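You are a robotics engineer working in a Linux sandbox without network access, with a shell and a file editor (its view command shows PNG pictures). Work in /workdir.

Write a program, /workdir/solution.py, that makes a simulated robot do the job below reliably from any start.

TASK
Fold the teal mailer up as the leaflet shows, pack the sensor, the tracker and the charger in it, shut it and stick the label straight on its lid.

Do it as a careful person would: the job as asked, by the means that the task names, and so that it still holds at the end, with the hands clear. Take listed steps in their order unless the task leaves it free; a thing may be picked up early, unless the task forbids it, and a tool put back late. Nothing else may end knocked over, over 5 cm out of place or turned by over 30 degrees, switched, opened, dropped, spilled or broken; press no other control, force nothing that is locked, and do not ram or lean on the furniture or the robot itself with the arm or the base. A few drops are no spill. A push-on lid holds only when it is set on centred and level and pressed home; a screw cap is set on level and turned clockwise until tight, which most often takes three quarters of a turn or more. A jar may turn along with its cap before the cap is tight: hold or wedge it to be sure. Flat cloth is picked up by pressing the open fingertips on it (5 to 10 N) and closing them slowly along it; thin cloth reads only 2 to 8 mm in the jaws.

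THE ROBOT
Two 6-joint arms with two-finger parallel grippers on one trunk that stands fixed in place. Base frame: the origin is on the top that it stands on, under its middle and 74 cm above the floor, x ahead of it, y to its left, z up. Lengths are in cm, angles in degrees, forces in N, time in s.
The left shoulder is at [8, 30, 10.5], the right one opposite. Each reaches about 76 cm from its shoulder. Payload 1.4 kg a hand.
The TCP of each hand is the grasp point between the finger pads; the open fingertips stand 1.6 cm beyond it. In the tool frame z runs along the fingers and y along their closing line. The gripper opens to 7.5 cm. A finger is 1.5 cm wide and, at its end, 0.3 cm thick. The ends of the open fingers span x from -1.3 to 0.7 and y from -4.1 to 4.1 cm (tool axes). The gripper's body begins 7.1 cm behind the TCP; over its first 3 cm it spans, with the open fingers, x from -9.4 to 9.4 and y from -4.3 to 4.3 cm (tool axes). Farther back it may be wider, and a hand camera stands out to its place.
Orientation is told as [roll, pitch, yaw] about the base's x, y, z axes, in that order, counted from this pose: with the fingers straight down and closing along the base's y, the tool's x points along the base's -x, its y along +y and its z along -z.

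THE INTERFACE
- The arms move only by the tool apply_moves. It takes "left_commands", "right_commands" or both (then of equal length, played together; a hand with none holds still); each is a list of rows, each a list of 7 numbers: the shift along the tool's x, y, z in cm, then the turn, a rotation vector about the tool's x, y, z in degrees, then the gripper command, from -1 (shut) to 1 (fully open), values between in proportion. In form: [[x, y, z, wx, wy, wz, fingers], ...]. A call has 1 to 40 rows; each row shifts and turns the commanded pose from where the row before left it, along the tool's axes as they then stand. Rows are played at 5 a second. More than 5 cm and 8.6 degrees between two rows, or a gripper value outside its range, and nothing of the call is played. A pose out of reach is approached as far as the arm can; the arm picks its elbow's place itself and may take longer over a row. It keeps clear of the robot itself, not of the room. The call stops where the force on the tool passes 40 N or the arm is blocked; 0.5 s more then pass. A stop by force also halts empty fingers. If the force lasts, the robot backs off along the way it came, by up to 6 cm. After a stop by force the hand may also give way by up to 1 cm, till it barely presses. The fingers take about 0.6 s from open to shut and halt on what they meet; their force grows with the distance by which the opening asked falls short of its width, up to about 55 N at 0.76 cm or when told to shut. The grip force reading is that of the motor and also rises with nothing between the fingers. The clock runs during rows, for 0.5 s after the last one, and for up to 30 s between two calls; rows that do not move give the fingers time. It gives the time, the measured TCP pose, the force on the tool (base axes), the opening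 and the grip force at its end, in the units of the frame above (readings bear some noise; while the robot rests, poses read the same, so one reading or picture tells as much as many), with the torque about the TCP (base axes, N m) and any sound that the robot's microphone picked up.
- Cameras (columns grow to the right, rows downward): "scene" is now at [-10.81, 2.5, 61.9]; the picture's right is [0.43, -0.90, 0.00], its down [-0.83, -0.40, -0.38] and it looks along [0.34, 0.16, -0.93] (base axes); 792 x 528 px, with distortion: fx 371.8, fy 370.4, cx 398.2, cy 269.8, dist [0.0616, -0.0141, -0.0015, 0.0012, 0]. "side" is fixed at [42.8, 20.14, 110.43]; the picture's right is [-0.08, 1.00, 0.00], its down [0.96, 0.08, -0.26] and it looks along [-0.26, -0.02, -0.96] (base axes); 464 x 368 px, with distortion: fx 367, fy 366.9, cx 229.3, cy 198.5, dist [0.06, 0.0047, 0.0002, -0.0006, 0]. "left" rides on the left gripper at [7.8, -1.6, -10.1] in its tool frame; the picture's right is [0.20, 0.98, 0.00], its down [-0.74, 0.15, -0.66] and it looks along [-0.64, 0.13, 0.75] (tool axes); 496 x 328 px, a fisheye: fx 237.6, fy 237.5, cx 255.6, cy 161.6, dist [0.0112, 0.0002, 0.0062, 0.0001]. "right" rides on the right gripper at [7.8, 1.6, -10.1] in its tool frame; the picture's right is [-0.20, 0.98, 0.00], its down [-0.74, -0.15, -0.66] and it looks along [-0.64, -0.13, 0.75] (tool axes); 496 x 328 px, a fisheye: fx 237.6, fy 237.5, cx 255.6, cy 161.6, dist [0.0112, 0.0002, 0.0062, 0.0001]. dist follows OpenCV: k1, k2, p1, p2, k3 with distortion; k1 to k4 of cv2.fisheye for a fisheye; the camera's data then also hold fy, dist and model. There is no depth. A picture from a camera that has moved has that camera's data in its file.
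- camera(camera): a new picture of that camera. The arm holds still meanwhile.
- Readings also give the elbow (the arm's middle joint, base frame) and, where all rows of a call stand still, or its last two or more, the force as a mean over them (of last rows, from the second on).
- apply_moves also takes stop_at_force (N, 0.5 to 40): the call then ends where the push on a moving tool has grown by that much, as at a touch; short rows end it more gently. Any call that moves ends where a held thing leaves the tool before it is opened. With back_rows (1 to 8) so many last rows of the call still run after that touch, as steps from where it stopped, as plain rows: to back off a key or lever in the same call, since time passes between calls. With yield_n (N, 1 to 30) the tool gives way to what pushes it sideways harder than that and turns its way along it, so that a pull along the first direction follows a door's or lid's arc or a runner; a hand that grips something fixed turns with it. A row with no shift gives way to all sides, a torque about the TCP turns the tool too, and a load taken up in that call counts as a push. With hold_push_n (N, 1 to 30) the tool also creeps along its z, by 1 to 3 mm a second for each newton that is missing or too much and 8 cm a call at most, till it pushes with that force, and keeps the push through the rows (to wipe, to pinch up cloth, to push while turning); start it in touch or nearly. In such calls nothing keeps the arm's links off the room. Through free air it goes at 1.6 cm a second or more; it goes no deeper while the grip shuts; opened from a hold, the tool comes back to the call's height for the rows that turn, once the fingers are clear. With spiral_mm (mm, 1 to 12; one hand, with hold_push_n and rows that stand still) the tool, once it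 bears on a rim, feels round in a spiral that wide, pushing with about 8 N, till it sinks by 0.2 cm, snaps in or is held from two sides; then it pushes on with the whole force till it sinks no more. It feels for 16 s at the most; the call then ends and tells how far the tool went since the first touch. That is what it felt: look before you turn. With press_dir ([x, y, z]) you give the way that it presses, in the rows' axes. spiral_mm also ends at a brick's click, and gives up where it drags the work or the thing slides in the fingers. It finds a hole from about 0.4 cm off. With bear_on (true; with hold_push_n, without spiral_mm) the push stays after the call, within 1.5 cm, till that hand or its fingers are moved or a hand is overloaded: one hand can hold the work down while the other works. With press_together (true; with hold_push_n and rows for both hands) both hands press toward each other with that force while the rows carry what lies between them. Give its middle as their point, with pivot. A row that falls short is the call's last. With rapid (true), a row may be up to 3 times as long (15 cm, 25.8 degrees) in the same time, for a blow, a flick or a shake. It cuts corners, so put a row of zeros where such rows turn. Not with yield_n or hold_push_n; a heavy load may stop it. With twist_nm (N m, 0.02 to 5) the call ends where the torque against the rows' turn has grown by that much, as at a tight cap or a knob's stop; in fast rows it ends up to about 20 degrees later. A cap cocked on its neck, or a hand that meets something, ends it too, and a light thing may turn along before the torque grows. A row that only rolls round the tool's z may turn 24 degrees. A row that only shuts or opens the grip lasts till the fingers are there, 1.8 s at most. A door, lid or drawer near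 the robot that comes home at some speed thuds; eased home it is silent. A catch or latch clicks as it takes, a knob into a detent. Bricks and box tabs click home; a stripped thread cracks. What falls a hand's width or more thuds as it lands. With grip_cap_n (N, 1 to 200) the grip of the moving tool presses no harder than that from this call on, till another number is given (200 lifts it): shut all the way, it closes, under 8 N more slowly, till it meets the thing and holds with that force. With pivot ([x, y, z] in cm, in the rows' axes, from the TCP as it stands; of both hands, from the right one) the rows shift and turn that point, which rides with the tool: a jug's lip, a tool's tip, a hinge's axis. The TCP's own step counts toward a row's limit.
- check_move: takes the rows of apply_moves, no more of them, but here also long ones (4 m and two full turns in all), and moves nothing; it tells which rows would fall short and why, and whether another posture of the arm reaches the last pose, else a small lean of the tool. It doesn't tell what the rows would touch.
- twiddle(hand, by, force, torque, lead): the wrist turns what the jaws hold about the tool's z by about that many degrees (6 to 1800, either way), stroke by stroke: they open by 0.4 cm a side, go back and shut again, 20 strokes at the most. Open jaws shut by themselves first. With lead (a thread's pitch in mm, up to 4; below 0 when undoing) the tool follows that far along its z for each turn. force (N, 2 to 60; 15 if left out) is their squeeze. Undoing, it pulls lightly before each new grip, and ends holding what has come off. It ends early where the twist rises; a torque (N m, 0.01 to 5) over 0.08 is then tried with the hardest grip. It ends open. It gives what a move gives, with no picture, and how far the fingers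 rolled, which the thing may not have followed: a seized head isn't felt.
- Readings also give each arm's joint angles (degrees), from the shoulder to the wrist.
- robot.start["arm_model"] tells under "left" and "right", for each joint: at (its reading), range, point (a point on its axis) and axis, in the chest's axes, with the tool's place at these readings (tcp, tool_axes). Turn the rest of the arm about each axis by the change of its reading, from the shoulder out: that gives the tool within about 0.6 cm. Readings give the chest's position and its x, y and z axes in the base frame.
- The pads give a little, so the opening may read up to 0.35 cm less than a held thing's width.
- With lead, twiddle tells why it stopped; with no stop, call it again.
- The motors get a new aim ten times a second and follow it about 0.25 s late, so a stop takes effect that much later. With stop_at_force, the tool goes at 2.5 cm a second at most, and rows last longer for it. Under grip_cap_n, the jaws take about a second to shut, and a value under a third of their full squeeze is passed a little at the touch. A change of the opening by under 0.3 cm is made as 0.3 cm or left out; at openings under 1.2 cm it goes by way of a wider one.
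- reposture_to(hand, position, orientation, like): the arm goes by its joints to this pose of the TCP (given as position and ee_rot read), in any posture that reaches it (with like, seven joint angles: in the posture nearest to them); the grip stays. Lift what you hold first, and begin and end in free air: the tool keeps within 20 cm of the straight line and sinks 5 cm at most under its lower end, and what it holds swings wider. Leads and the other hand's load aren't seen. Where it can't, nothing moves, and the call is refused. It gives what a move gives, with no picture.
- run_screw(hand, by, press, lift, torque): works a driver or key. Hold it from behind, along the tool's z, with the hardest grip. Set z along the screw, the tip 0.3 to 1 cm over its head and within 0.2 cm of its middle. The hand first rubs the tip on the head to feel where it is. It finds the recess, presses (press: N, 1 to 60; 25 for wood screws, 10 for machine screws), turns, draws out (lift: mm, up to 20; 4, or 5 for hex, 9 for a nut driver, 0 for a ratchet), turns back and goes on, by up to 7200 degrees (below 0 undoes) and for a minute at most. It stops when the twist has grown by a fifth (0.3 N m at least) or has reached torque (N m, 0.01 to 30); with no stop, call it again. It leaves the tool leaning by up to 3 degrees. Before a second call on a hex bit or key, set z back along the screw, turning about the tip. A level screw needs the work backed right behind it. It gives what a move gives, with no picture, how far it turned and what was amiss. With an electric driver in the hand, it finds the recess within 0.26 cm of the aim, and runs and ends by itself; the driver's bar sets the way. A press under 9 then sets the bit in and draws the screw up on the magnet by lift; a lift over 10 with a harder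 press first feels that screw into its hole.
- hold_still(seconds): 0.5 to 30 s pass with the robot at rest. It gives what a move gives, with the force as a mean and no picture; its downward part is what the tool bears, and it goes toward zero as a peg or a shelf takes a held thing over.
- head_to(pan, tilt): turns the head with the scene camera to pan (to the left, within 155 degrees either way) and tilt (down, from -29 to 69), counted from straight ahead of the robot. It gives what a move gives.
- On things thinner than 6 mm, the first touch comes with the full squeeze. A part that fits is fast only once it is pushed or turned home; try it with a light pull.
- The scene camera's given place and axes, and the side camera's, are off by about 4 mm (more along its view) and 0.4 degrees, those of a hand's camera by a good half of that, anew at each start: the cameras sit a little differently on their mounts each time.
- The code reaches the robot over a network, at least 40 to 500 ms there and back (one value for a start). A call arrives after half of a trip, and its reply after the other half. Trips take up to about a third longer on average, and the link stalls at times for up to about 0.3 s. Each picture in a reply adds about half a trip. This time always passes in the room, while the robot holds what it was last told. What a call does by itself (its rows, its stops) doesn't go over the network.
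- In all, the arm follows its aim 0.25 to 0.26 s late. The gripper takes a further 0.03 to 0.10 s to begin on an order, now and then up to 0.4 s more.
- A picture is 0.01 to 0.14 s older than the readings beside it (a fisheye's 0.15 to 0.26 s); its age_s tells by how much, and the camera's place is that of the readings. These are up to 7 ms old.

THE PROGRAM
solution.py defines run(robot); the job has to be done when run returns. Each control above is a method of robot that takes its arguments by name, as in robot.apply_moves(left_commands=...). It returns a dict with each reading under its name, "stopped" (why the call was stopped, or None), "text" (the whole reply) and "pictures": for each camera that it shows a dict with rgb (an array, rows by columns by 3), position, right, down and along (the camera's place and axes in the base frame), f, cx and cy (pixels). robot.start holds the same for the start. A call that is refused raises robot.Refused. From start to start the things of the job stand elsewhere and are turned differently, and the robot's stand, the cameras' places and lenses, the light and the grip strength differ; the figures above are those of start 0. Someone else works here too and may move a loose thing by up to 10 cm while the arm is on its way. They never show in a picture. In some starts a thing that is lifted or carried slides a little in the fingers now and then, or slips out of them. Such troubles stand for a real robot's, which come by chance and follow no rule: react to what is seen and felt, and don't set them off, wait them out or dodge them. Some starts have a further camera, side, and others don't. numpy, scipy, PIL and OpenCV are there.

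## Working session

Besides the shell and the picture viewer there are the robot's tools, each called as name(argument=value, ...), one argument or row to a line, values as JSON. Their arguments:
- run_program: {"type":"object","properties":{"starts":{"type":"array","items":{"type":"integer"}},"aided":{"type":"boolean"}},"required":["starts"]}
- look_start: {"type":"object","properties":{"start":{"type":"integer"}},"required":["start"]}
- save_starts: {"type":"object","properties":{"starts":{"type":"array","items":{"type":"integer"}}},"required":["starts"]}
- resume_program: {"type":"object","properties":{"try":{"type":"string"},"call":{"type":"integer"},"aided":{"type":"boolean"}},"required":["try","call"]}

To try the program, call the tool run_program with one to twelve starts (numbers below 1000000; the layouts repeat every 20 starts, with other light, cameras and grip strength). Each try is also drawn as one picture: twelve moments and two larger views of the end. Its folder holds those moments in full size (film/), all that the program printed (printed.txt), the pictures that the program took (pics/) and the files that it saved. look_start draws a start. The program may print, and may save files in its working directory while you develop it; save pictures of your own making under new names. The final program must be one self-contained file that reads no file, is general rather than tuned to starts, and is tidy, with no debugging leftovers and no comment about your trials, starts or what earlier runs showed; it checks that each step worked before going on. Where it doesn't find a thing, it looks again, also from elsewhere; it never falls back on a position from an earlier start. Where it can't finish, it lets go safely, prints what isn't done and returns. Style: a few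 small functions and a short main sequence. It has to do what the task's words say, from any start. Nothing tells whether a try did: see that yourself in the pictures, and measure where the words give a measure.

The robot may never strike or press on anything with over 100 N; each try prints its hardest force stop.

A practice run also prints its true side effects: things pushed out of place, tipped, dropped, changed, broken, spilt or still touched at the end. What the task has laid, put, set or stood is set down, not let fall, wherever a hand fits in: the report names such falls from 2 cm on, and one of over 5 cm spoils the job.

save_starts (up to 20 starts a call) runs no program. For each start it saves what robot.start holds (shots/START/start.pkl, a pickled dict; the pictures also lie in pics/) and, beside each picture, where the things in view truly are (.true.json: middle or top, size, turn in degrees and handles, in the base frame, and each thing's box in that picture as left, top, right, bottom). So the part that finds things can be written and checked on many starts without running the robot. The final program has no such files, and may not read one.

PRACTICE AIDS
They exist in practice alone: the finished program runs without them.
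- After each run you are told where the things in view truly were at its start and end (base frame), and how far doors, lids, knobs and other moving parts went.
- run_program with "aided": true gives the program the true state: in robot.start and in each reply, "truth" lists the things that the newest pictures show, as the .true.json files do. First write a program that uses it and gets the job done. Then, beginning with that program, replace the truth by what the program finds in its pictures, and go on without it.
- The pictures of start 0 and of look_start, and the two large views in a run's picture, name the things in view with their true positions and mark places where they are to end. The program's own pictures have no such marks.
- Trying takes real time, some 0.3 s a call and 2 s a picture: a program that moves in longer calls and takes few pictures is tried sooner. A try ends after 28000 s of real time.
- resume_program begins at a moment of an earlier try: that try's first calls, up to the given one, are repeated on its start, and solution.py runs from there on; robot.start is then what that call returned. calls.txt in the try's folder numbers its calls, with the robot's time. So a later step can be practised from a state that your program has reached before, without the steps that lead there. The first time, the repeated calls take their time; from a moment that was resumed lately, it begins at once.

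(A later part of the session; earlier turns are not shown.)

```bash
cd /workdir/dev; cat steps.py exp.py harness.py build.sh pr.sh
```

```text
from see import *
from fold import *

SURVEY = [(((25, 19, 11), (-85, 25, 0)), ((25, 2, 11), (90, 25, 0))),
          (((35, 17, 7), (-100, 30, -10)), ((34, 0, 8), (105, 35, 20))),
          (((36, 14, 10), (-120, 20, 15)), ((37, -2, 12), (125, 25, 0))),
          (((22, 22, 10), (-75, 5, 0)), ((15, 3, 12), (90, 20, -10)))]


class Base(Rig):
    def aside(self, *arms):
        self.travel({arm: Aim((33, 34 * np.sign(arm.points[0, 1]), 13), hand(0, 10), arm.aim.gap) for arm in arms})

    def lift(self, *arms, by=8.0, gap=None):
        """Take the force off and go straight up."""
        loose = {arm: arm.aim.but(force=(0, 0, 0), gap=arm.aim.gap if gap is None else gap) for arm in arms}
        self.move({arm: [aim, aim, aim.but(by=by * Z)] for arm, aim in loose.items()})


def first_reached(arm, choices):
    for path in choices:
        if arm.reaches(path):
            return path
    raise Stuck(f"the {arm.name} hand cannot reach its place")


def survey(job):
    job.robot.head_to(pan=0, tilt=69)
    scene, arms, shots = View(job.picture("scene")), (job.left, job.right), []
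    for pair in SURVEY:
        job.move({arm: Aim(p, hand(*angles), OPEN) for arm, (p, angles) in zip(arms, pair)}, rest=2)
        shots += [(arm, View(job.picture(arm.name)), arm.q) for arm in arms]
    fit, _ = calibrate(arms, scene, shots, find_flat(scene))
    job.scene_error = fit[3:9]
    print(fit[:9], fit[9:15], fit[24:30])
    for arm in arms:
        arm.resync()
    job.aside(*arms)


def grasps(name, x, y, yaw, tilts=(15, 5, 25, -5, -15, -25, 35, -35)):
    yaw += 0 if name == "sensor" else 90
    return [Aim((x, y, 0.45), hand(yaw + flip, tilt), OPEN) for tilt in tilts for flip in (0, 180)]


def pick(job, arm, grasp):
    job.travel({arm: grasp.but(by=9 * Z)}, then={arm: [grasp.but(by=3 * Z)]})
    job.move({arm: [grasp, grasp, grasp.but(gap=0)]}, speed=8, rest=3)
    return 3.3 < arm.gap


def clear_table(job):
    arm, spots = job.right, [(29, -34), (21, -35)]
    for name, (x, y, yaw) in sorted(job.find_items().items(), key=lambda item: -item[1][0]):
        if x > 17.5 or y > -7:
            grasp, = first_reached(arm, ([aim] for aim in grasps(name, x, y, yaw)))
            spot = spots.pop(0)
            down, = first_reached(arm, ([Aim((*spot, 0.45), turn(Z, by) @ grasp.R)] for by in sorted(range(-180, 180, 15), key=lambda by: abs(by + yaw - 90))))
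            print(name, pick(job, arm, grasp), arm.gap)
            job.lift(arm, by=3)
            job.travel({arm: down.but(by=3 * Z)})
            job.move({arm: [down, down.but(force=-2 * Z)]}, speed=6)
            job.lift(arm, gap=OPEN)
    job.aside(arm)


def drag(job):
    arm = job.right
    for _ in range(3):
        box = job.look()
        shift = np.array([job.edge - 7 + 0.06 * abs(box.yaw) - box.x, 14 + 0.15 * max(box.yaw, 0) - box.y, 0])
        if abs(shift[0]) < 1 and abs(shift[1]) < 4:
            return
        shift *= min(1.65, 16 / np.linalg.norm(shift))
        press = Aim(box.at((0, 0, 0.3)) - 0.2 * shift, hand(70, 20), 3)
        job.travel({arm: press.but(by=6 * Z)}, then={arm: [press.but(by=1.5 * Z)]})
        push = -5 * Z + 2.5 * unit(shift)
        job.move({arm: [press, press.but(force=-5 * Z), press.but(force=push), press.but(by=shift, force=push)]}, speed=6, rest=1)
        show(job, arm)
        job.lift(arm)
        job.aside(arm)


def raise_front(job):
    side = 1 if job.look().yaw > 1 else -1
    box, (pusher, holder) = job.box.on(side), (job.left, job.right)[::side]

    def arc(angle, radius, push=0, inward=0, R=hand(-90, 45, -25), off=0.55):
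        out, up = way(0, -angle), way(0, -angle - 90)
        return box.aim((5.65, 3, 0.3) + radius * out - off * up, R, force=push * up - inward * out)

    hold, = first_reached(holder, ([box.aim((-6, -1, 0.3), hand(90 + by, 35), OPEN)] for by in (0, 15, 30)))
    job.travel({holder: hold.but(by=7 * Z), pusher: arc(0, 8.8, off=-7)}, then={holder: [hold.but(by=2 * Z)], pusher: [arc(0, 8.8, off=-2)]})
    job.move({holder: [hold, hold.but(force=-20 * Z)], pusher: arc(-10, 8.3)}, speed=8)
    firm = hand(-90, 32, -32)
    job.move({pusher: [arc(-12, 5.4), arc(0, 5.3, 1, 1), arc(15, 5.3, 3, 1), arc(30, 5.3, 3), arc(45, 5.3, 4)]
              + [arc(a, 5.2, 2 + a / 30) for a in (60, 75, 90, 105)] + [arc(120, 5.2, 6, off=0.4)]}, speed=7)
    job.move({pusher: [arc(a, 5.3, f, -f / 6, firm, 0.3) for a, f in ((130, 8), (138, 13), (145, 16.5))]}, speed=4, rest=1)
    show(job, pusher); truth(job)
    job.take(job.robot.hold_still(seconds=job.hold))
    job.move({pusher: [arc(a, 5.3, f, R=firm) for a, f in ((135, 5), (120, 2), (105, 1), (90, 0), (70, 0))]}, speed=8)
    job.lift(pusher, holder)
    job.aside(pusher, holder)
    truth(job)


def shift_box(job, stations):
    """Carry the mailer by its front wall through these stations, with a new grip where one runs out."""
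    def pinch(box, v, R, lift):
        return box.aim((5.65, v, 3.0 + lift), R)

    def progress(arm, v, R):
        aims = [pinch(box, v, R, 5)] + [pinch(station, v, R, lift) for station in stations]
        return next((k for k, aim in enumerate(aims) if not arm.reaches([aim])), len(aims)) - 1

    while stations:
        box, lift = job.look(), 3.0 if len(stations) > 3 else 1.0
        count, (arm, v, R) = max(((progress(*grip), grip) for grip in [
            (arm, v, hand(heading, tilt)) for v in (0, 3, -3) for tilt in (10, 0, 20, -10, -20, 30)
            for heading in (90, -90) for arm in (job.right, job.left)]), key=lambda choice: choice[0])
        if count < 1:
            raise Stuck("no hand can carry the mailer on")
        print('grip', arm.name, v, R[:, 2], count, len(stations))
        grip = pinch(box, v, R, 0).but(gap=4)
        job.travel({arm: grip.but(by=6 * Z)})
        job.move({arm: [grip, grip.but(gap=0)]}, speed=10, rest=3)
        carried = [pinch(station, v, R, lift) for station in [box] + stations[:count]]
        job.move({arm: carried + [carried[-1].but(by=-lift * Z)]}, speed=10, rest=1)
        show(job, arm)
        job.lift(arm, by=6, gap=4)
        job.aside(arm)
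        stations = stations[count:]


def turn_round(job):
    knots = [-152, -125, -90, -45, 0, 35]
    xs, ys = np.array([-7.5, -7, -4, -1, -1, -2]) + job.edge, [-1, -1, 2, 7, 13, 19]
    shift_box(job, [Frame(np.interp(yaw, knots, xs), np.interp(yaw, knots, ys), yaw) for yaw in np.linspace(job.box.yaw, -152, 11)])


def raise_back(job):
    box, pusher, holder = job.look().on(-1), job.left, job.right

    def push(angle, radius, v, dip, lean, push=0, off=0.5, down=0):
        out, up = way(180, -angle), way(180, -angle - 90)
        lid, dip, lean = min(angle, 90), np.radians(dip), np.radians(lean)
        along = -np.cos(dip) * Y - np.sin(dip) * way(180, -lid)
        R = pointing(np.cos(lean) * along + np.sin(lean) * way(180, -lid - 90), np.sin(dip) * Y - np.cos(dip) * way(180, -lid))
        return box.aim((-5.65, v, 0.15) + radius * out - off * up, R, force=push * up - down * out)

    hold = box.aim((2.8, 3, 0.3), pointing(way(90, 80) - 0.08 * X, -Y))
    job.travel({holder: hold.but(by=10 * Z), pusher: push(0, 11, 20, 22, -12, off=-7)},
               then={holder: [hold.but(by=2 * Z)], pusher: [push(0, 11, 17, 22, -12, off=2.5)]})
    job.move({holder: [hold, hold.but(force=-20 * Z)]}, speed=8)
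    job.move({pusher: [push(0, 10, 10, 22, -12, off=2.5)]}, speed=8); show(job, pusher, holder); truth(job)
    job.move({pusher: [push(0, 9.5, 9, 22, -12, 1), push(15, 9, 8, 22, 0, 1), push(30, 8, 7, 24, 12, 1.5)]}, speed=8); show(job, pusher); truth(job)
    job.move({pusher: [push(45, 7, 6.5, 28, 22, 1.5), push(60, 6, 5.5, 32, 32, 2), push(75, 5.4, 5.5, 36, 36, 2.5), push(90, 5.2, 5.5, 38, 38, 3)]}, speed=8); show(job, pusher); truth(job)
    job.move({pusher: [push(105, 5.2, 5.5, 38, 38, 4, down=1), push(120, 5.2, 5.5, 38, 38, 5, 0.3, 1)]}, speed=8); show(job, pusher); truth(job)
    job.move({pusher: [push(135, 5.2, 5.5, 38, 38, 8, 0.2, 2), push(146, 5.2, 5.5, 38, 38, 15, 0.2, 3)]}, speed=4, rest=1); show(job, pusher); truth(job)
    job.take(job.robot.hold_still(seconds=job.hold)); truth(job)
    job.move({pusher: [push(a, 5.2, 5.5, 38, 38, f) for a, f in ((130, 3), (105, 1), (90, 0))] + [push(90, 5.2, 5.5, 38, 38, off=4)]}, speed=8); truth(job)
    job.move({pusher: push(90, 5.2, 17, 38, 10, off=7).but(by=2 * Z)}, speed=8)
    job.lift(pusher, holder)
    job.aside(pusher, holder)
    truth(job)

class Job(Base):
    edge = 34.0
    hold = 4
    def look(s):
        truth(s); t = TRUE['teal mailer']
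        s.box = Frame(*t['centre'][:2], (t['yaw'] - 90 + 180) % 360 - 180)
        return s.box
    def find_items(s):
        s.picture('scene')
        return {n: (*TRUE[n]['centre'][:2], TRUE[n]['yaw']) for n in ('sensor', 'tracker', 'charger')}

STEPS = [survey, clear_table, drag, raise_front, turn_round, raise_back]; LAST = 9

import os, pickle, time
np.set_printoptions(precision=2, suppress=True, linewidth=220)
TRUE = {}
import builtins
def print(*a, **k):
    with open('log.txt', 'a') as f: builtins.print(*a, **k, file=f)


class Counting:
    """Dev only: counts the calls, and keeps the truth and readings beside each picture."""
    def __init__(s, robot, n=0): s.robot, s.n, s.start, s.Refused, s.log, s.last = robot, n, robot.start, robot.Refused, [], robot.start
    def __getattr__(s, name):
        def call(**k):
            s.n += 1
            r = getattr(s.robot, name)(**k)
            if 'truth' in r: TRUE.update({t['name']: t for t in r['truth']})
            if name == 'camera':
                s.log.append((s.n, k['camera'], r.get('truth'), s.last.get('left_joint angles'), s.last.get('right_joint angles')))
            elif name != 'check_move':
                s.last = r
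                odd = [f'{k[:26]}: {str(v)[:110]}' for k, v in r.items() if v and ('reach' in k or 'sound' in k or 'hear' in k or k == 'stopped')]
                if odd: print('     !', s.n, r['clock'], *odd)
            return r
        return call


def show(rig, *arms, tag=''):
    for a in arms:
        p, R = a.pose()
        print(rig.robot.n, rig.reply['clock'], tag, a.name[0], 'aim', a.aim.p.round(1), 'err', (p - a.aim.p).round(1), np.degrees(turn_of(R @ a.aim.R.T)).round(), 'F', a.force.round(), 'w', a.gap)


SHORT = {'right': '+', 'left': '-', 'wall': '', 'front ear': 'fe', 'back ear': 'be', 'lid wing': 'wing', ' ': ''}
def truth(rig, tag='', cameras=('scene',)):
    seen = {}
    for c in cameras:
        if c in rig.robot.start.get('pictures', {}) or c != 'side' or getattr(rig, 'has_side', False):
            rig.picture(c); seen.update({t['name']: t for t in rig.shot.get('truth', [])})
    out = []
    for n, t in seen.items():
        if n == 'teal mailer': out.insert(0, f"box {t['centre']} {t['yaw'] - 90:.0f} tilt {t['tilt']}")
        elif n.startswith('teal') and abs(t.get('now', 0)) > 1.5:
            n = n[12:]
            for a, b in SHORT.items(): n = n.replace(a, b)
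            out.append(f"{n} {t['now']:.0f}")
    print('  T', rig.robot.n, tag, *sorted(out, key=lambda s: not s.startswith('box')), sep=' ')


def mark(start):
    return (start['clock'], tuple(start['left_joint angles']), tuple(start['right_joint angles']))


def run(robot):
    state = None
    if robot.start['clock'] > 0:
        import glob
        for path in sorted(glob.glob('/workdir/runs/*/ck_*.mark'), reverse=True):
            if open(path).read() == repr(mark(robot.start)):
                state = pickle.load(open(path[:-5] + '.pkl', 'rb')); print('resumed', path); break
    if state is None:
        robot = Counting(robot); job = Job(robot); done = 0
        job.has_side = 'side' in robot.start['pictures']
    else:
        done, n, fields, arms = state
        robot = Counting(robot, n); job = Job.__new__(Job); job.__dict__.update(thaw(fields, job)); job.robot = robot
    try:
        for k, step in list(enumerate(STEPS))[done:LAST]:
            t0 = time.process_time()
            step(job)
            job.take(robot.hold_still(seconds=0.5))
            pickle.dump((k + 1, robot.n, freeze({a: b for a, b in job.__dict__.items() if a not in ('robot', 'shot')}), None), open(f'ck_{k + 1}.pkl', 'wb'))
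            open(f'ck_{k + 1}.mark', 'w').write(repr(mark(job.reply)))
            print(f'== {k + 1} {getattr(step, "__name__", "")} call {robot.n} t {job.reply["clock"]} cpu {time.process_time() - t0:.0f}')
    except Stuck as why:
        print('STUCK', why)
    finally:
        pickle.dump(robot.log, open('log.pkl', 'wb'))


def freeze(x):
    if isinstance(x, dict): return {k: freeze(v) for k, v in x.items()}
    if isinstance(x, (list, tuple)): return type(x)(freeze(v) for v in x)
    if type(x).__name__ in globals() and hasattr(x, '__dict__'): return {'__class__': type(x).__name__, **freeze(x.__dict__)}
    return x


def thaw(x, job):
    if isinstance(x, dict):
        x = {k: thaw(v, job) for k, v in x.items()}
        if '__class__' in x:
            c = globals()[x.pop('__class__')]; o = c.__new__(c); o.__dict__.update(x); return o
        return x
    if isinstance(x, (list, tuple)): return type(x)(thaw(v, job) for v in x)
    return x
#!/bin/bash
cd /workdir/dev; cat core.py $(ls see.py 2>/dev/null) <(grep -v '^from core' fold.py) $(ls steps.py 2>/dev/null) harness.py exp.py | grep -v '^from core\|^from see\|^from fold' > ../solution.py; python3 -c "import sys; sys.path.insert(0,'..'); import solution"
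#!/bin/bash
for f in /workdir/runs/$1_start*/log.txt; do echo "## $f"; tail -n ${2:-60} $f | cut -c1-220; done
```

```bash
cd /workdir/dev; cat mock.py mt.py; echo ------; cat t9.py; echo -----; cat t2.py; cat off.py
```

```text
"""My own rough offline stand-in for the robot and the blank (design aid only)."""
import pickle, sys, copy, numpy as np, mujoco, cv2
from scipy.spatial import ConvexHull
from scipy.spatial.transform import Rotation as Rot
sys.path.insert(0,'/workdir/dev')
import core
from core import Arm, spin, turn, turn_of, DOWN, TIP, X, Y, Z
ST=pickle.load(open('/workdir/shots/11/start.pkl','rb')); ST.pop('pictures')
f=lambda v:' '.join(f'{x:.6g}' for x in np.ravel(v))
def rect(u0,u1,v0,v1): return [(u0,v0),(u1,v0),(u1,v1),(u0,v1)]
# name: parent, pivot(u,v), axis, polygon, crease length
PAN={'floor':(None,None,None,rect(-5.65,5.65,-9.82,9.82),0),
 'front':('floor',(5.65,0),(0,-1,0),rect(5.65,11.93,-9.48,9.48),19),
 'back':('floor',(-5.65,0),(0,1,0),rect(-11.95,-5.65,-9.48,9.48),19),
 'lid':('back',(-11.95,0),(0,1,0),rect(-23,-11.95,-8.65,8.65),17.3),
 'tuck':('lid',(-23,0),(0,1,0),[(-23,-8.3),(-23,8.3),(-26.6,8.3),(-28.1,7.6),(-28.65,6.3),(-28.65,-6.3),(-28.1,-7.6),(-26.6,-8.3)],16.6)}
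for s,n in((1,'+'),(-1,'-')):
    ax=(s,0,0); m=lambda P,su=1:[(su*u,s*v) for u,v in P]
    ear=[(6.0,9.66),(11.75,9.66),(11.7,12.2),(10.25,14.6),(6.0,14.6)]
    PAN['fear'+n]=('front',(0,9.48*s),ax,m(ear),5.75); PAN['bear'+n]=('back',(0,9.48*s),ax,m(ear,-1),5.75)
    PAN['outer'+n]=('floor',(0,9.82*s),ax,m(rect(-5.65,5.65,9.82,16.12)),11.3)
    PAN['top'+n]=('outer'+n,(0,16.12*s),ax,m(rect(-5.33,5.33,16.12,16.8)),10.6)
    PAN['inner'+n]=('top'+n,(0,16.8*s),ax,m([(-5.3,16.8),(5.3,16.8),(5.05,22.92),(-5.05,22.92)]),10.6)
    PAN['wing'+n]=('lid',(0,8.65*s),ax,m([(-12.1,8.65),(-12.4,9.6),(-13.1,11.0),(-14.6,12.6),(-16.9,14.1),(-20.4,14.1),(-22.2,8.65)]),10.1)
LONG={'front':'front wall','back':'back wall','lid':'lid','tuck':'tuck'}
class Mock:
    class Refused(Exception): pass
    def __init__(s,x=25.8,y=9.1,yaw=2,angles=None,zero=None,mu=0.5,mut=0.5,k=0.2,items=(),edge=34,seed=0):
        s.k=k; s.rng=np.random.default_rng(seed); s.arms={n:Arm(ST,n) for n in('left','right')}; s.faces={}; assets=[]; s.zero=zero or {n:np.zeros(6) for n in s.arms}
        def mesh(name,P,rgb,extra=''):
            P=np.asarray(P,float)/100; assets.append(f'<mesh name="{name}" vertex="{f(P)}"/>'); s.faces[name]=(P,rgb)
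            return f'<geom name="{name}" type="mesh" mesh="{name}" {extra}/>'
        box=lambda lo,hi:np.array([[a,b,c] for a in(lo[0],hi[0]) for b in(lo[1],hi[1]) for c in(lo[2],hi[2])],float)
        def tube(a,b,r,n=8):
            a,b=np.array(a,float),np.array(b,float); d=core.unit(b-a); e=core.unit(np.cross(d,[.3,.5,.8])); g=np.cross(d,e)
            return np.array([p+r*(np.cos(t)*e+np.sin(t)*g) for p in(a,b) for t in np.arange(n)*2*np.pi/n])
        xml='';act='';eq=''
        for i,(n,a) in enumerate(s.arms.items()):
            P=a.points; T=a.tool; tcp=a.tip-T@TIP; W=lambda Q:np.asarray(Q,float)@T.T+tcp
            c=f'contype="{2<<i}" conaffinity="{1|(4>>i)}" friction="0.6" mass="0.25"'; D=(70,70,75)
            ax=a.axes[1]
            G=[mesh(n+'_sh',tube(P[0]*[1,1,0]+[1,0,5],P[0]*[1,1,0]+[1,0,14],4.5),D,c),
               mesh(n+'_up',tube(P[1],P[2],3.6),(225,225,225),c),
               mesh(n+'_fore',tube(P[2]+[2,0,3],P[3]+[-2,0,1],3.6),(225,225,225),c)+mesh(n+'_elb',tube(P[2]-4.5*ax,P[2]+4.5*ax,4.5),D,c),
               mesh(n+'_w1',np.r_[tube(P[3]-3.3*ax,P[3]+3.3*ax,3.1)],D,c)+mesh(n+'_w2',tube(P[4]+T@[0,0,-.0]+T@[0,0,0],P[4]+T@[-4.5,0,0],3.1),D,c),
               mesh(n+'_w3',W(tube([-4.4,0,-19],[-4.4,0,-13],3.0)),D,c),
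               mesh(n+'_rail',W(box((-9.4,-4.3,-7.6),(0.8,4.3,-5.6))),D,c)+mesh(n+'_mot',W(tube([-4.4,0,-13],[-4.4,0,-7.6],3.3)),D,c)
               +mesh(n+'_cam',W(box((6.5,-1.3,-12.5),(9.4,1.3,-9.7))+[0,-1.6 if i==0 else 1.6,0]),(40,40,40),c.replace('0.25','0.02'))+mesh(n+'_stalk',W(tube([-1,0,-10],[7,-1.6 if i==0 else 1.6,-11],.6)),(40,40,40),c.replace('0.25','0.01'))]
            for sg in(1,-1):
                F=[(x,sg*y,z) for xs,t,z in(((.5,-.8),.3,1.6),((.7,-1.5),.55,.5),((.9,-9),2.3,-5.5)) for x in xs for y in(0,t)]
                G[5]+=f'<body gravcomp="1"><joint name="{n}f{sg}" type="slide" axis="{f(T[:,1]*sg)}" range="0 .0375" damping="30" armature=".3"/>'+mesh(f'{n}_finger{sg}',W(F),(55,55,55),c.replace('0.6','0.9').replace('0.25','0.03')+' condim="4"')+'</body>'
            eq+=f'<joint joint1="{n}f1" joint2="{n}f-1" solref="0.004 1"/>'
            for j in range(6):
                xml+=f'<body name="{n}{j}" gravcomp="1"><joint name="{n}j{j}" pos="{f(P[j]/100)}" axis="{f(a.axes[j])}" damping="{core.STIFFNESS[j]*.09}" armature=".02" frictionloss="{core.STIFFNESS[j]*core.FRICTION[j]}" solimpfriction="0.999 0.9999 .001" solreffriction="0.004 1"/>'+G[j]
                act+=f'<position name="{n}j{j}" joint="{n}j{j}" kp="{core.STIFFNESS[j]}"/>'
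            xml+='</body>'*6
            act+=f'<position name="{n}f" joint="{n}f1" kp="28000" forcerange="-110 110"/>'
        def panel(n):
            par,piv,ax,poly,ln=PAN[n]
            j='<freejoint name="box"/>' if par is None else f'<joint name="{n}" pos="{f(np.array([*piv,0])/100)}" axis="{f(ax)}" stiffness="{k*ln/19}" damping="{.004*ln/19}" armature="2e-5" frictionloss="{.003*ln/19}"/>'
            g=mesh(n,[(u,v,z) for u,v in poly for z in(-.15,.15)],(60,160,150) if n[:4] not in('fear','bear') else (70,170,110),f'density="150" contype="1" conaffinity="1" friction="{mu}"')
            return f'<body name="{n}">{j}{g}'+''.join(panel(c) for c in PAN if PAN[c][0]==n)+'</body>'
        xml+=panel('floor')
        for i,(px,py,pa) in enumerate(items):
            xml+=f'<body name="item{i}" pos="{px/100} {py/100} .009" euler="0 0 {np.radians(pa)}"><freejoint/>'+mesh(f'item{i}',box((-3.4,-2.2,-.9),(3.4,2.2,.9)),(230,130,40),'mass=".04" friction=".5"')+'</body>'
        s.faces['table']=(box((-20,-45,-3),(edge,70,0))/100,(190,190,185))
        xml+=f'<geom name="table" type="box" size="{(edge+20)/200} .575 .015" pos="{(edge-20)/200} .125 -.015" friction="{mut}"/>'+mesh('pole',box((-3,-3,1.5),(3,3,40)),(60,60,90),'contype="1" conaffinity="1"')
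        s.m=mujoco.MjModel.from_xml_string(f'<mujoco><compiler angle="radian"/><option timestep="0.002" integrator="implicitfast" cone="elliptic" impratio="10"><flag multiccd="enable"/></option><default><geom solref="0.004 1" solimp="0.99 0.999 0.0005"/></default><asset>{"".join(assets)}</asset><worldbody>{xml}</worldbody><actuator>{act}</actuator><equality>{eq}</equality></mujoco>')
        s.d=d=mujoco.MjData(s.m); m=s.m
        s.H=[n for n in PAN if n!='floor']; s.hq=np.array([m.joint(n).qposadr[0] for n in s.H]); s.dwell=np.zeros(len(s.H))
        d.joint('box').qpos=[x/100,y/100,.0015,np.cos(np.radians(yaw/2)),0,0,np.sin(np.radians(yaw/2))]
        for n,a in (angles or {}).items():
            for h in s.H:
                if h==n or h[:-1]==n: d.joint(h).qpos=m.qpos_spring[m.joint(h).qposadr[0]]=np.radians(a)
        s.jq={n:np.array([m.joint(f'{n}j{j}').qposadr[0] for j in range(6)]) for n in s.arms}
        s.ja={n:np.array([m.actuator(f'{n}j{j}').id for j in range(6)]) for n in s.arms}
        s.cmd={}; s.qc={}; s.grip={}
        for n,a in s.arms.items():
            d.qpos[s.jq[n]]=d.ctrl[s.ja[n]]=s.zero[n]; s.qc[n]=a.home.copy(); s.cmd[n]=a.forward(a.home)[:2]; s.grip[n]=1
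            d.joint(n+'f1').qpos=d.joint(n+'f-1').qpos=d.actuator(n+'f').ctrl=.0375
        s.load={n:np.zeros(6) for n in s.arms}; s.latched={}; s.log={}; s.frames=[]; s.every=None; s.short=0; s.calls=0; s.lo=np.zeros(len(s.H)); s.hi=s.lo.copy(); s.stops=0
        s.step(.2,{}); s.start={**s.reply(None),'arm_model':ST['arm_model'],'head pan, tilt':[0,69]}
    def angles(s): return dict(zip(s.H,np.degrees(s.d.qpos[s.hq])))
    def pose(s):
        q=s.d.joint('box').qpos; R=Rot.from_quat(q[[4,5,6,3]]); return q[:3]*100,R.as_matrix()
    def step(s,T,goals):
        d,m=s.d,s.m; n=int(round(T/.02)); st={a:d.ctrl[s.ja[a]].copy() for a in goals}
        for i in range(n):
            for a,q in goals.items(): d.ctrl[s.ja[a]]=st[a]+(q-s.arms[a].home+s.zero[a]-st[a])*(i+1)/n
            for a in s.arms:
                c=d.actuator(a+'f'); want=(s.grip[a]+1)/2*.0375-(.004 if s.grip[a]<-.99 else 0); now=d.joint(a+'f1').qpos[0]
                c.ctrl=np.clip(np.clip(want,c.ctrl[0]-.00125,c.ctrl[0]+.00125),now-.004,now+.004)
            mujoco.mj_step(m,d,10)
            for a in s.arms: s.load[a]+=.25*(d.qfrc_constraint[s.jq[a]]-s.load[a])
            th=d.qpos[s.hq]; r=m.qpos_spring[s.hq]; s.lo=np.minimum(s.lo,th); s.hi=np.maximum(s.hi,th)
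            for frac,tau in((.51,.1),(.4,5.)):
                back=np.maximum(np.radians(24),frac*np.abs(th)); r=r+np.sign(th-r)*np.maximum(np.abs(th-r)-back,0)*.02/tau
            m.qpos_spring[s.hq]=r
            F=np.zeros(6)
            for ci in range(d.ncon):
                c=d.contact[ci]; a,b=sorted((m.geom(c.geom1).name,m.geom(c.geom2).name),key=lambda n:'_' not in n)
                if '_' in a or 'pole' in (a,b):
                    mujoco.mj_contactForce(m,d,ci,F); k=(a.replace('finger-1','finger').replace('finger1','finger').replace('left_','L.').replace('right_','R.'),b.replace('left_','L.').replace('right_','R.'))
                    if F[0]>.05: s.log[k]=max(s.log.get(k,0),F[0])
            if s.every and d.time>=s.every*len(s.frames): s.frames.append(s.snap())
    def force(s,n):
        a=s.arms[n]; q=s.d.qpos[s.jq[n]]; J=a.forward(q+a.home)[2]*np.array([[.01]]*3+[[1/15]]*3)
        return np.linalg.lstsq(J.T,s.load[n],rcond=1e-3)[0][:3]
    def reply(s,stop):
        r={'stopped':stop,'clock':round(s.d.time,1),'text':''}
        for n,a in s.arms.items():
            q=s.d.qpos[s.jq[n]]+a.home-s.zero[n]; p,R,_=a.forward(q)
            r[n+'_position']=p-R@TIP; r[n+'_ee_rot']=Rot.from_matrix(R@DOWN).as_euler('xyz',degrees=True); r[n+'_joint angles']=np.degrees(np.insert(q,2,0))
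            r[n+'_gripper_width']=round(float(s.d.joint(n+'f1').qpos[0]*200),2); r[n+'_ft_force']=s.force(n).round(1)
        return r
    def apply_moves(s,left_commands=None,right_commands=None,stop_at_force=None,**kw):
        rows={n:r for n,r in(('left',left_commands),('right',right_commands)) if r}; stop=None; s.calls+=1; f0={n:s.force(n) for n in rows}
        for r in rows.values():
            r=np.array(r); assert len(r)<=40 and np.linalg.norm(r[:,:3],axis=1).max()<=5 and np.linalg.norm(r[:,3:6],axis=1).max()<=8.6
        for i in range(len(next(iter(rows.values())))):
            goals={}
            for n,r in rows.items():
                a=s.arms[n]; p,R=s.cmd[n]; R2=R@spin(np.radians(r[i][3:6])); s.cmd[n]=(p-R@TIP+R@r[i][:3]+R2@TIP,R2); s.grip[n]=r[i][6]
                s.qc[n],e=a.inverse(*s.cmd[n],s.qc[n]); goals[n]=s.qc[n]
            s.step(.2,goals)
            if any(np.linalg.norm(s.force(n))>40 or (stop_at_force and np.linalg.norm(s.force(n)-f0[n])>stop_at_force) for n in rows):
                stop='force'; s.stops+=1; print('      STOP',i,[s.force(n).round() for n in rows])
                for n,a in s.arms.items():
                    s.qc[n]=s.d.qpos[s.jq[n]]+a.home-s.zero[n]; s.cmd[n]=a.forward(s.qc[n])[:2]
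                s.step(.04,s.qc); break
        s.step(.6,{}); return s.reply(stop)
    def hold_still(s,seconds): s.step(seconds,{}); return s.reply(None)
    def head_to(s,**k): return s.reply(None)
    def camera(s,camera): s.step(.3,{}); return {'pictures':{camera:None}}
    def snap(s): return s.d.time,s.d.xpos.copy(),s.d.xmat.copy()
    def report(s,tag=''):
        p,R=s.pose(); e=Rot.from_matrix(R).as_euler('xyz',degrees=True)
        print(f'{s.d.time:5.1f} {tag} box {p[0]:.1f} {p[1]:.1f} {p[2]:.1f} rpy {e[0]:.0f} {e[1]:.0f} {e[2]:.0f} |',*[f'{n} {a:.0f}' for n,a in s.angles().items() if abs(a)>2],'|',*[f'{a}/{b}:{v:.0f}' for (a,b),v in s.log.items()]); s.log={}
    def draw(s,snap,az,el,centre=(27,10,6),scale=8,size=(420,340)):
        t,xpos,xmat=snap; m=s.m; img=np.full((size[1],size[0],3),255,np.uint8); zb=np.full(size[::-1],-1e9,np.float32)
        e=np.array([np.cos(np.radians(el))*np.cos(np.radians(az)),np.cos(np.radians(el))*np.sin(np.radians(az)),np.sin(np.radians(el))]); r=core.unit(np.cross(Z,e)); dn=np.cross(r,e)
        if not hasattr(s,'tri'):
            s.tri={}
            for n,(P,rgb) in s.faces.items():
                h=ConvexHull(P); eqs=np.unique(h.equations.round(5),axis=0); s.tri[n]=[(np.nonzero(np.abs(P@q[:3]+q[3])<2e-5)[0],q[:3]) for q in eqs]
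        for n,(P,rgb) in s.faces.items():
            if n.endswith(('_up','_fore','_elb')) and el>60: continue
            b=m.geom(n).bodyid[0]; Rm=xmat[b].reshape(3,3); Q=(P@Rm.T+xpos[b])*100-centre
            uv=np.c_[Q@r,Q@dn]*scale+np.array(size)/2; dep=Q@e
            for idx,nr in s.tri[n]:
                nr=Rm@nr
                if nr@e<=1e-3 or len(idx)<3: continue
                poly=cv2.convexHull(uv[idx].round().astype(np.int32)); x,y,w,h=cv2.boundingRect(poly); x0,y0,x1,y1=max(x,0),max(y,0),min(x+w,size[0]),min(y+h,size[1])
                if x1<=x0 or y1<=y0: continue
                mk=np.zeros((y1-y0,x1-x0),np.uint8); cv2.fillConvexPoly(mk,poly-[x0,y0],1)
                if n in PAN: cv2.polylines(mk,[poly-[x0,y0]],True,2)
                yy,xx=np.mgrid[y0:y1,x0:x1]; z=np.clip(dep[idx[0]]-((xx-uv[idx[0],0])*(nr@r)+(yy-uv[idx[0],1])*(nr@dn))/scale/(nr@e),dep[idx].min(),dep[idx].max())
                ok=(mk>0)&(z>zb[y0:y1,x0:x1]); zb[y0:y1,x0:x1][ok]=z[ok]; col=np.clip(np.array(rgb[::-1])*(.75+.45*nr@core.unit([.3,.5,.8])),0,255)
                img[y0:y1,x0:x1][ok]=col; img[y0:y1,x0:x1][ok&(mk==2)]=col*.5
        cv2.putText(img,f'{t:.1f}s az{az}',(4,14),0,.45,(0,0,200),1); return img
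    def film(s,path,snaps,views=((0,25),(90,10)),cols=4,**k):
        ims=[s.draw(x,*v,**k) for x in snaps for v in views]
        while len(ims)%cols: ims.append(ims[0]*0)
        cv2.imwrite(path,np.vstack([np.hstack(ims[i:i+cols]) for i in range(0,len(ims),cols)]))
from mock import *
from fold import *
np.set_printoptions(precision=2,suppress=True,linewidth=200)
class T:
    def __init__(s,*a,**k):
        s.M=Mock(*a,**k); s.rig=Rig(s.M); s.S=[]
    def box(s,side=1):
        p,B=s.M.pose(); return Frame(p[0],p[1],np.degrees(np.arctan2(B[1,0],B[0,0])),side)
    def go(s,paths,tag='',snap=True,**k):
        s.rig.move(paths,**k); s.M.report(tag)
        for a in paths:
            p,R,_=a.forward(a.goal); e=np.linalg.norm(p-a.aim.p); r=np.degrees(np.linalg.norm(turn_of(R@a.aim.R.T)))
            if e>.1 or r>1: print('      IK',a.name,round(e,1),round(r),np.degrees(a.goal).round())
        if snap: s.S.append(s.M.snap())
    def film(s,pick=None,**k): s.M.film('/workdir/view/m.png',[s.S[i] for i in pick] if pick else s.S,**k)
------
from mt import *
t=T(29.5,-2,-100,angles={'front':88,'fear':-20}); rig=t.rig; L,R=rig.left,rig.right
b=t.box(1)
def plow(u,v,z,dip=35,hd=5,f=(0,0,0)): return b.aim((u,v,z),pointing(way(hd,dip),-Y),0,f)
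def arc(a,f,dip,hd=5,off=.5,r=5.0):
    out,up=way(180,-a),way(180,-a-90); p=np.array([-5.65,1,.15])+r*out-off*up
    return plow(*p,dip,hd,f*up)
h=b.aim((2.3,-1,.3),pointing(way(180,87),-Y),7.5,finger=-X)
rig.travel({R:h.but(by=10*Z),L:plow(-33,6,5,33,20)},then={R:[h.but(by=2*Z)],L:[plow(-32,6,-1,33,20)]}); t.M.report('near')
t.go({R:[h,h.but(force=-28*Z)]},'hold',speed=8,snap=False)
t.go({L:[plow(-28,6,-1.5,33,20),plow(-27,6,0,32,20),plow(-25.5,5.5,4,20,25)]},'in',speed=8)
t.go({L:[plow(-22,5,8.5,10,30)]},'22',speed=8)
t.go({L:[plow(-17,4,9.5,8,30)]},'17',speed=8)
t.go({L:[plow(-12.5,3,8,12,25),plow(-9.5,2,5.5,22,15)]},'9',speed=8)
t.go({L:[arc(a,f,d) for a,f,d in((75,3,32),(90,4,35))]},'90',speed=8)
t.go({L:[arc(a,f,d) for a,f,d in((105,5,39),(120,6,43))]},'120',speed=8)
t.go({L:[arc(a,f,d,off=.3) for a,f,d in((135,9,46),(146,16,48))]},'146',speed=4,rest=1)
t.M.hold_still(4)
t.go({L:[arc(a,f,42) for a,f in((130,4),(105,1),(85,0))]+[plow(-16,3,5)]},'back',speed=8)
t.film(views=((-10,12),),centre=(30,8,7),scale=7)
-----
from mt import *
s=int(sys.argv[1]); wall=float(sys.argv[2]); ear=float(sys.argv[3])
t=T(25,10 if s<0 else 6,-30*s,angles={'front':wall,'back':wall,'fear':ear,'bear':ear,'lid':-35}); rig=t.rig
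Wk,H=(rig.left,rig.right) if s>0 else (rig.right,rig.left); b=t.box(s)
h=b.aim((0,-5,.3),way(90,62),-Y,gap=4.5)
def w(v,z,dip,gap=0,f=(0,0,0),u=1.0,lean=0):
    return b.aim((u,v,z),way(-90,dip)+[-lean,0,0],-X,gap,f,finger=-Y)
t.go({H:[h.but(by=(5,0,11)),h.but(by=9*Z),h.but(by=2*Z)],Wk:[w(27,6,50,u=3),w(25,-2.5,38,u=3)]},'near')
t.go({H:[h,h.but(force=-15*Z)],Wk:[w(21,-2.5,38,u=3)]},'hold',speed=6)
t.go({Wk:[w(20.5,1,38,u=3),w(19,4,42,u=2),w(16.5,7,52),w(13,9,65)]},'up',speed=8)
t.go({Wk:[w(10,9,80,u=-.3),w(7.5,8.5,90,2,u=-.7,lean=0)]},'push',speed=6)
t.go({Wk:[w(5.8,7.8,90,5,u=-.7,lean=0),w(5,6.5,90,7.5,u=-.7,lean=0)]},'over',speed=5)
t.go({Wk:[w(5,4.8,90,7.5,u=-.7,lean=0),w(5.6,3.3,90,6,u=-.7,lean=0)]},'down',speed=4)
t.go({Wk:[w(7,2.2,90,3.6,u=-.7,lean=0),w(8.2,2,90,2,u=-.7,lean=0)]},'sq',speed=3,rest=2)
t.go({Wk:[w(9.2,2,90,.6,u=-.7,lean=0)]},'sq2',speed=3,rest=2)
if len(sys.argv)>4: t.film(views=((-30*s,15),),centre=(28,10+3*s,7),scale=10)
import pickle,sys,json,glob
sys.path.insert(0,'/workdir/dev')
from core import *
from fold import *
np.set_printoptions(precision=2,suppress=True,linewidth=200)
ST=pickle.load(open('/workdir/shots/11/start.pkl','rb'))
L,R=Arm(ST,'left'),Arm(ST,'right')
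def ik(arm,aim):
    q,e=arm.posture(aim); return np.degrees(q).round().astype(int),round(e,2)
def things(s):
    T={}
    for f in glob.glob(f'/workdir/shots/{s}/pics/*.true.json'):
        d=json.load(open(f))
        for t in (d if isinstance(d,list) else d.get('things',d.get('truth',[]))): T[t['name']]=t
    return T
```

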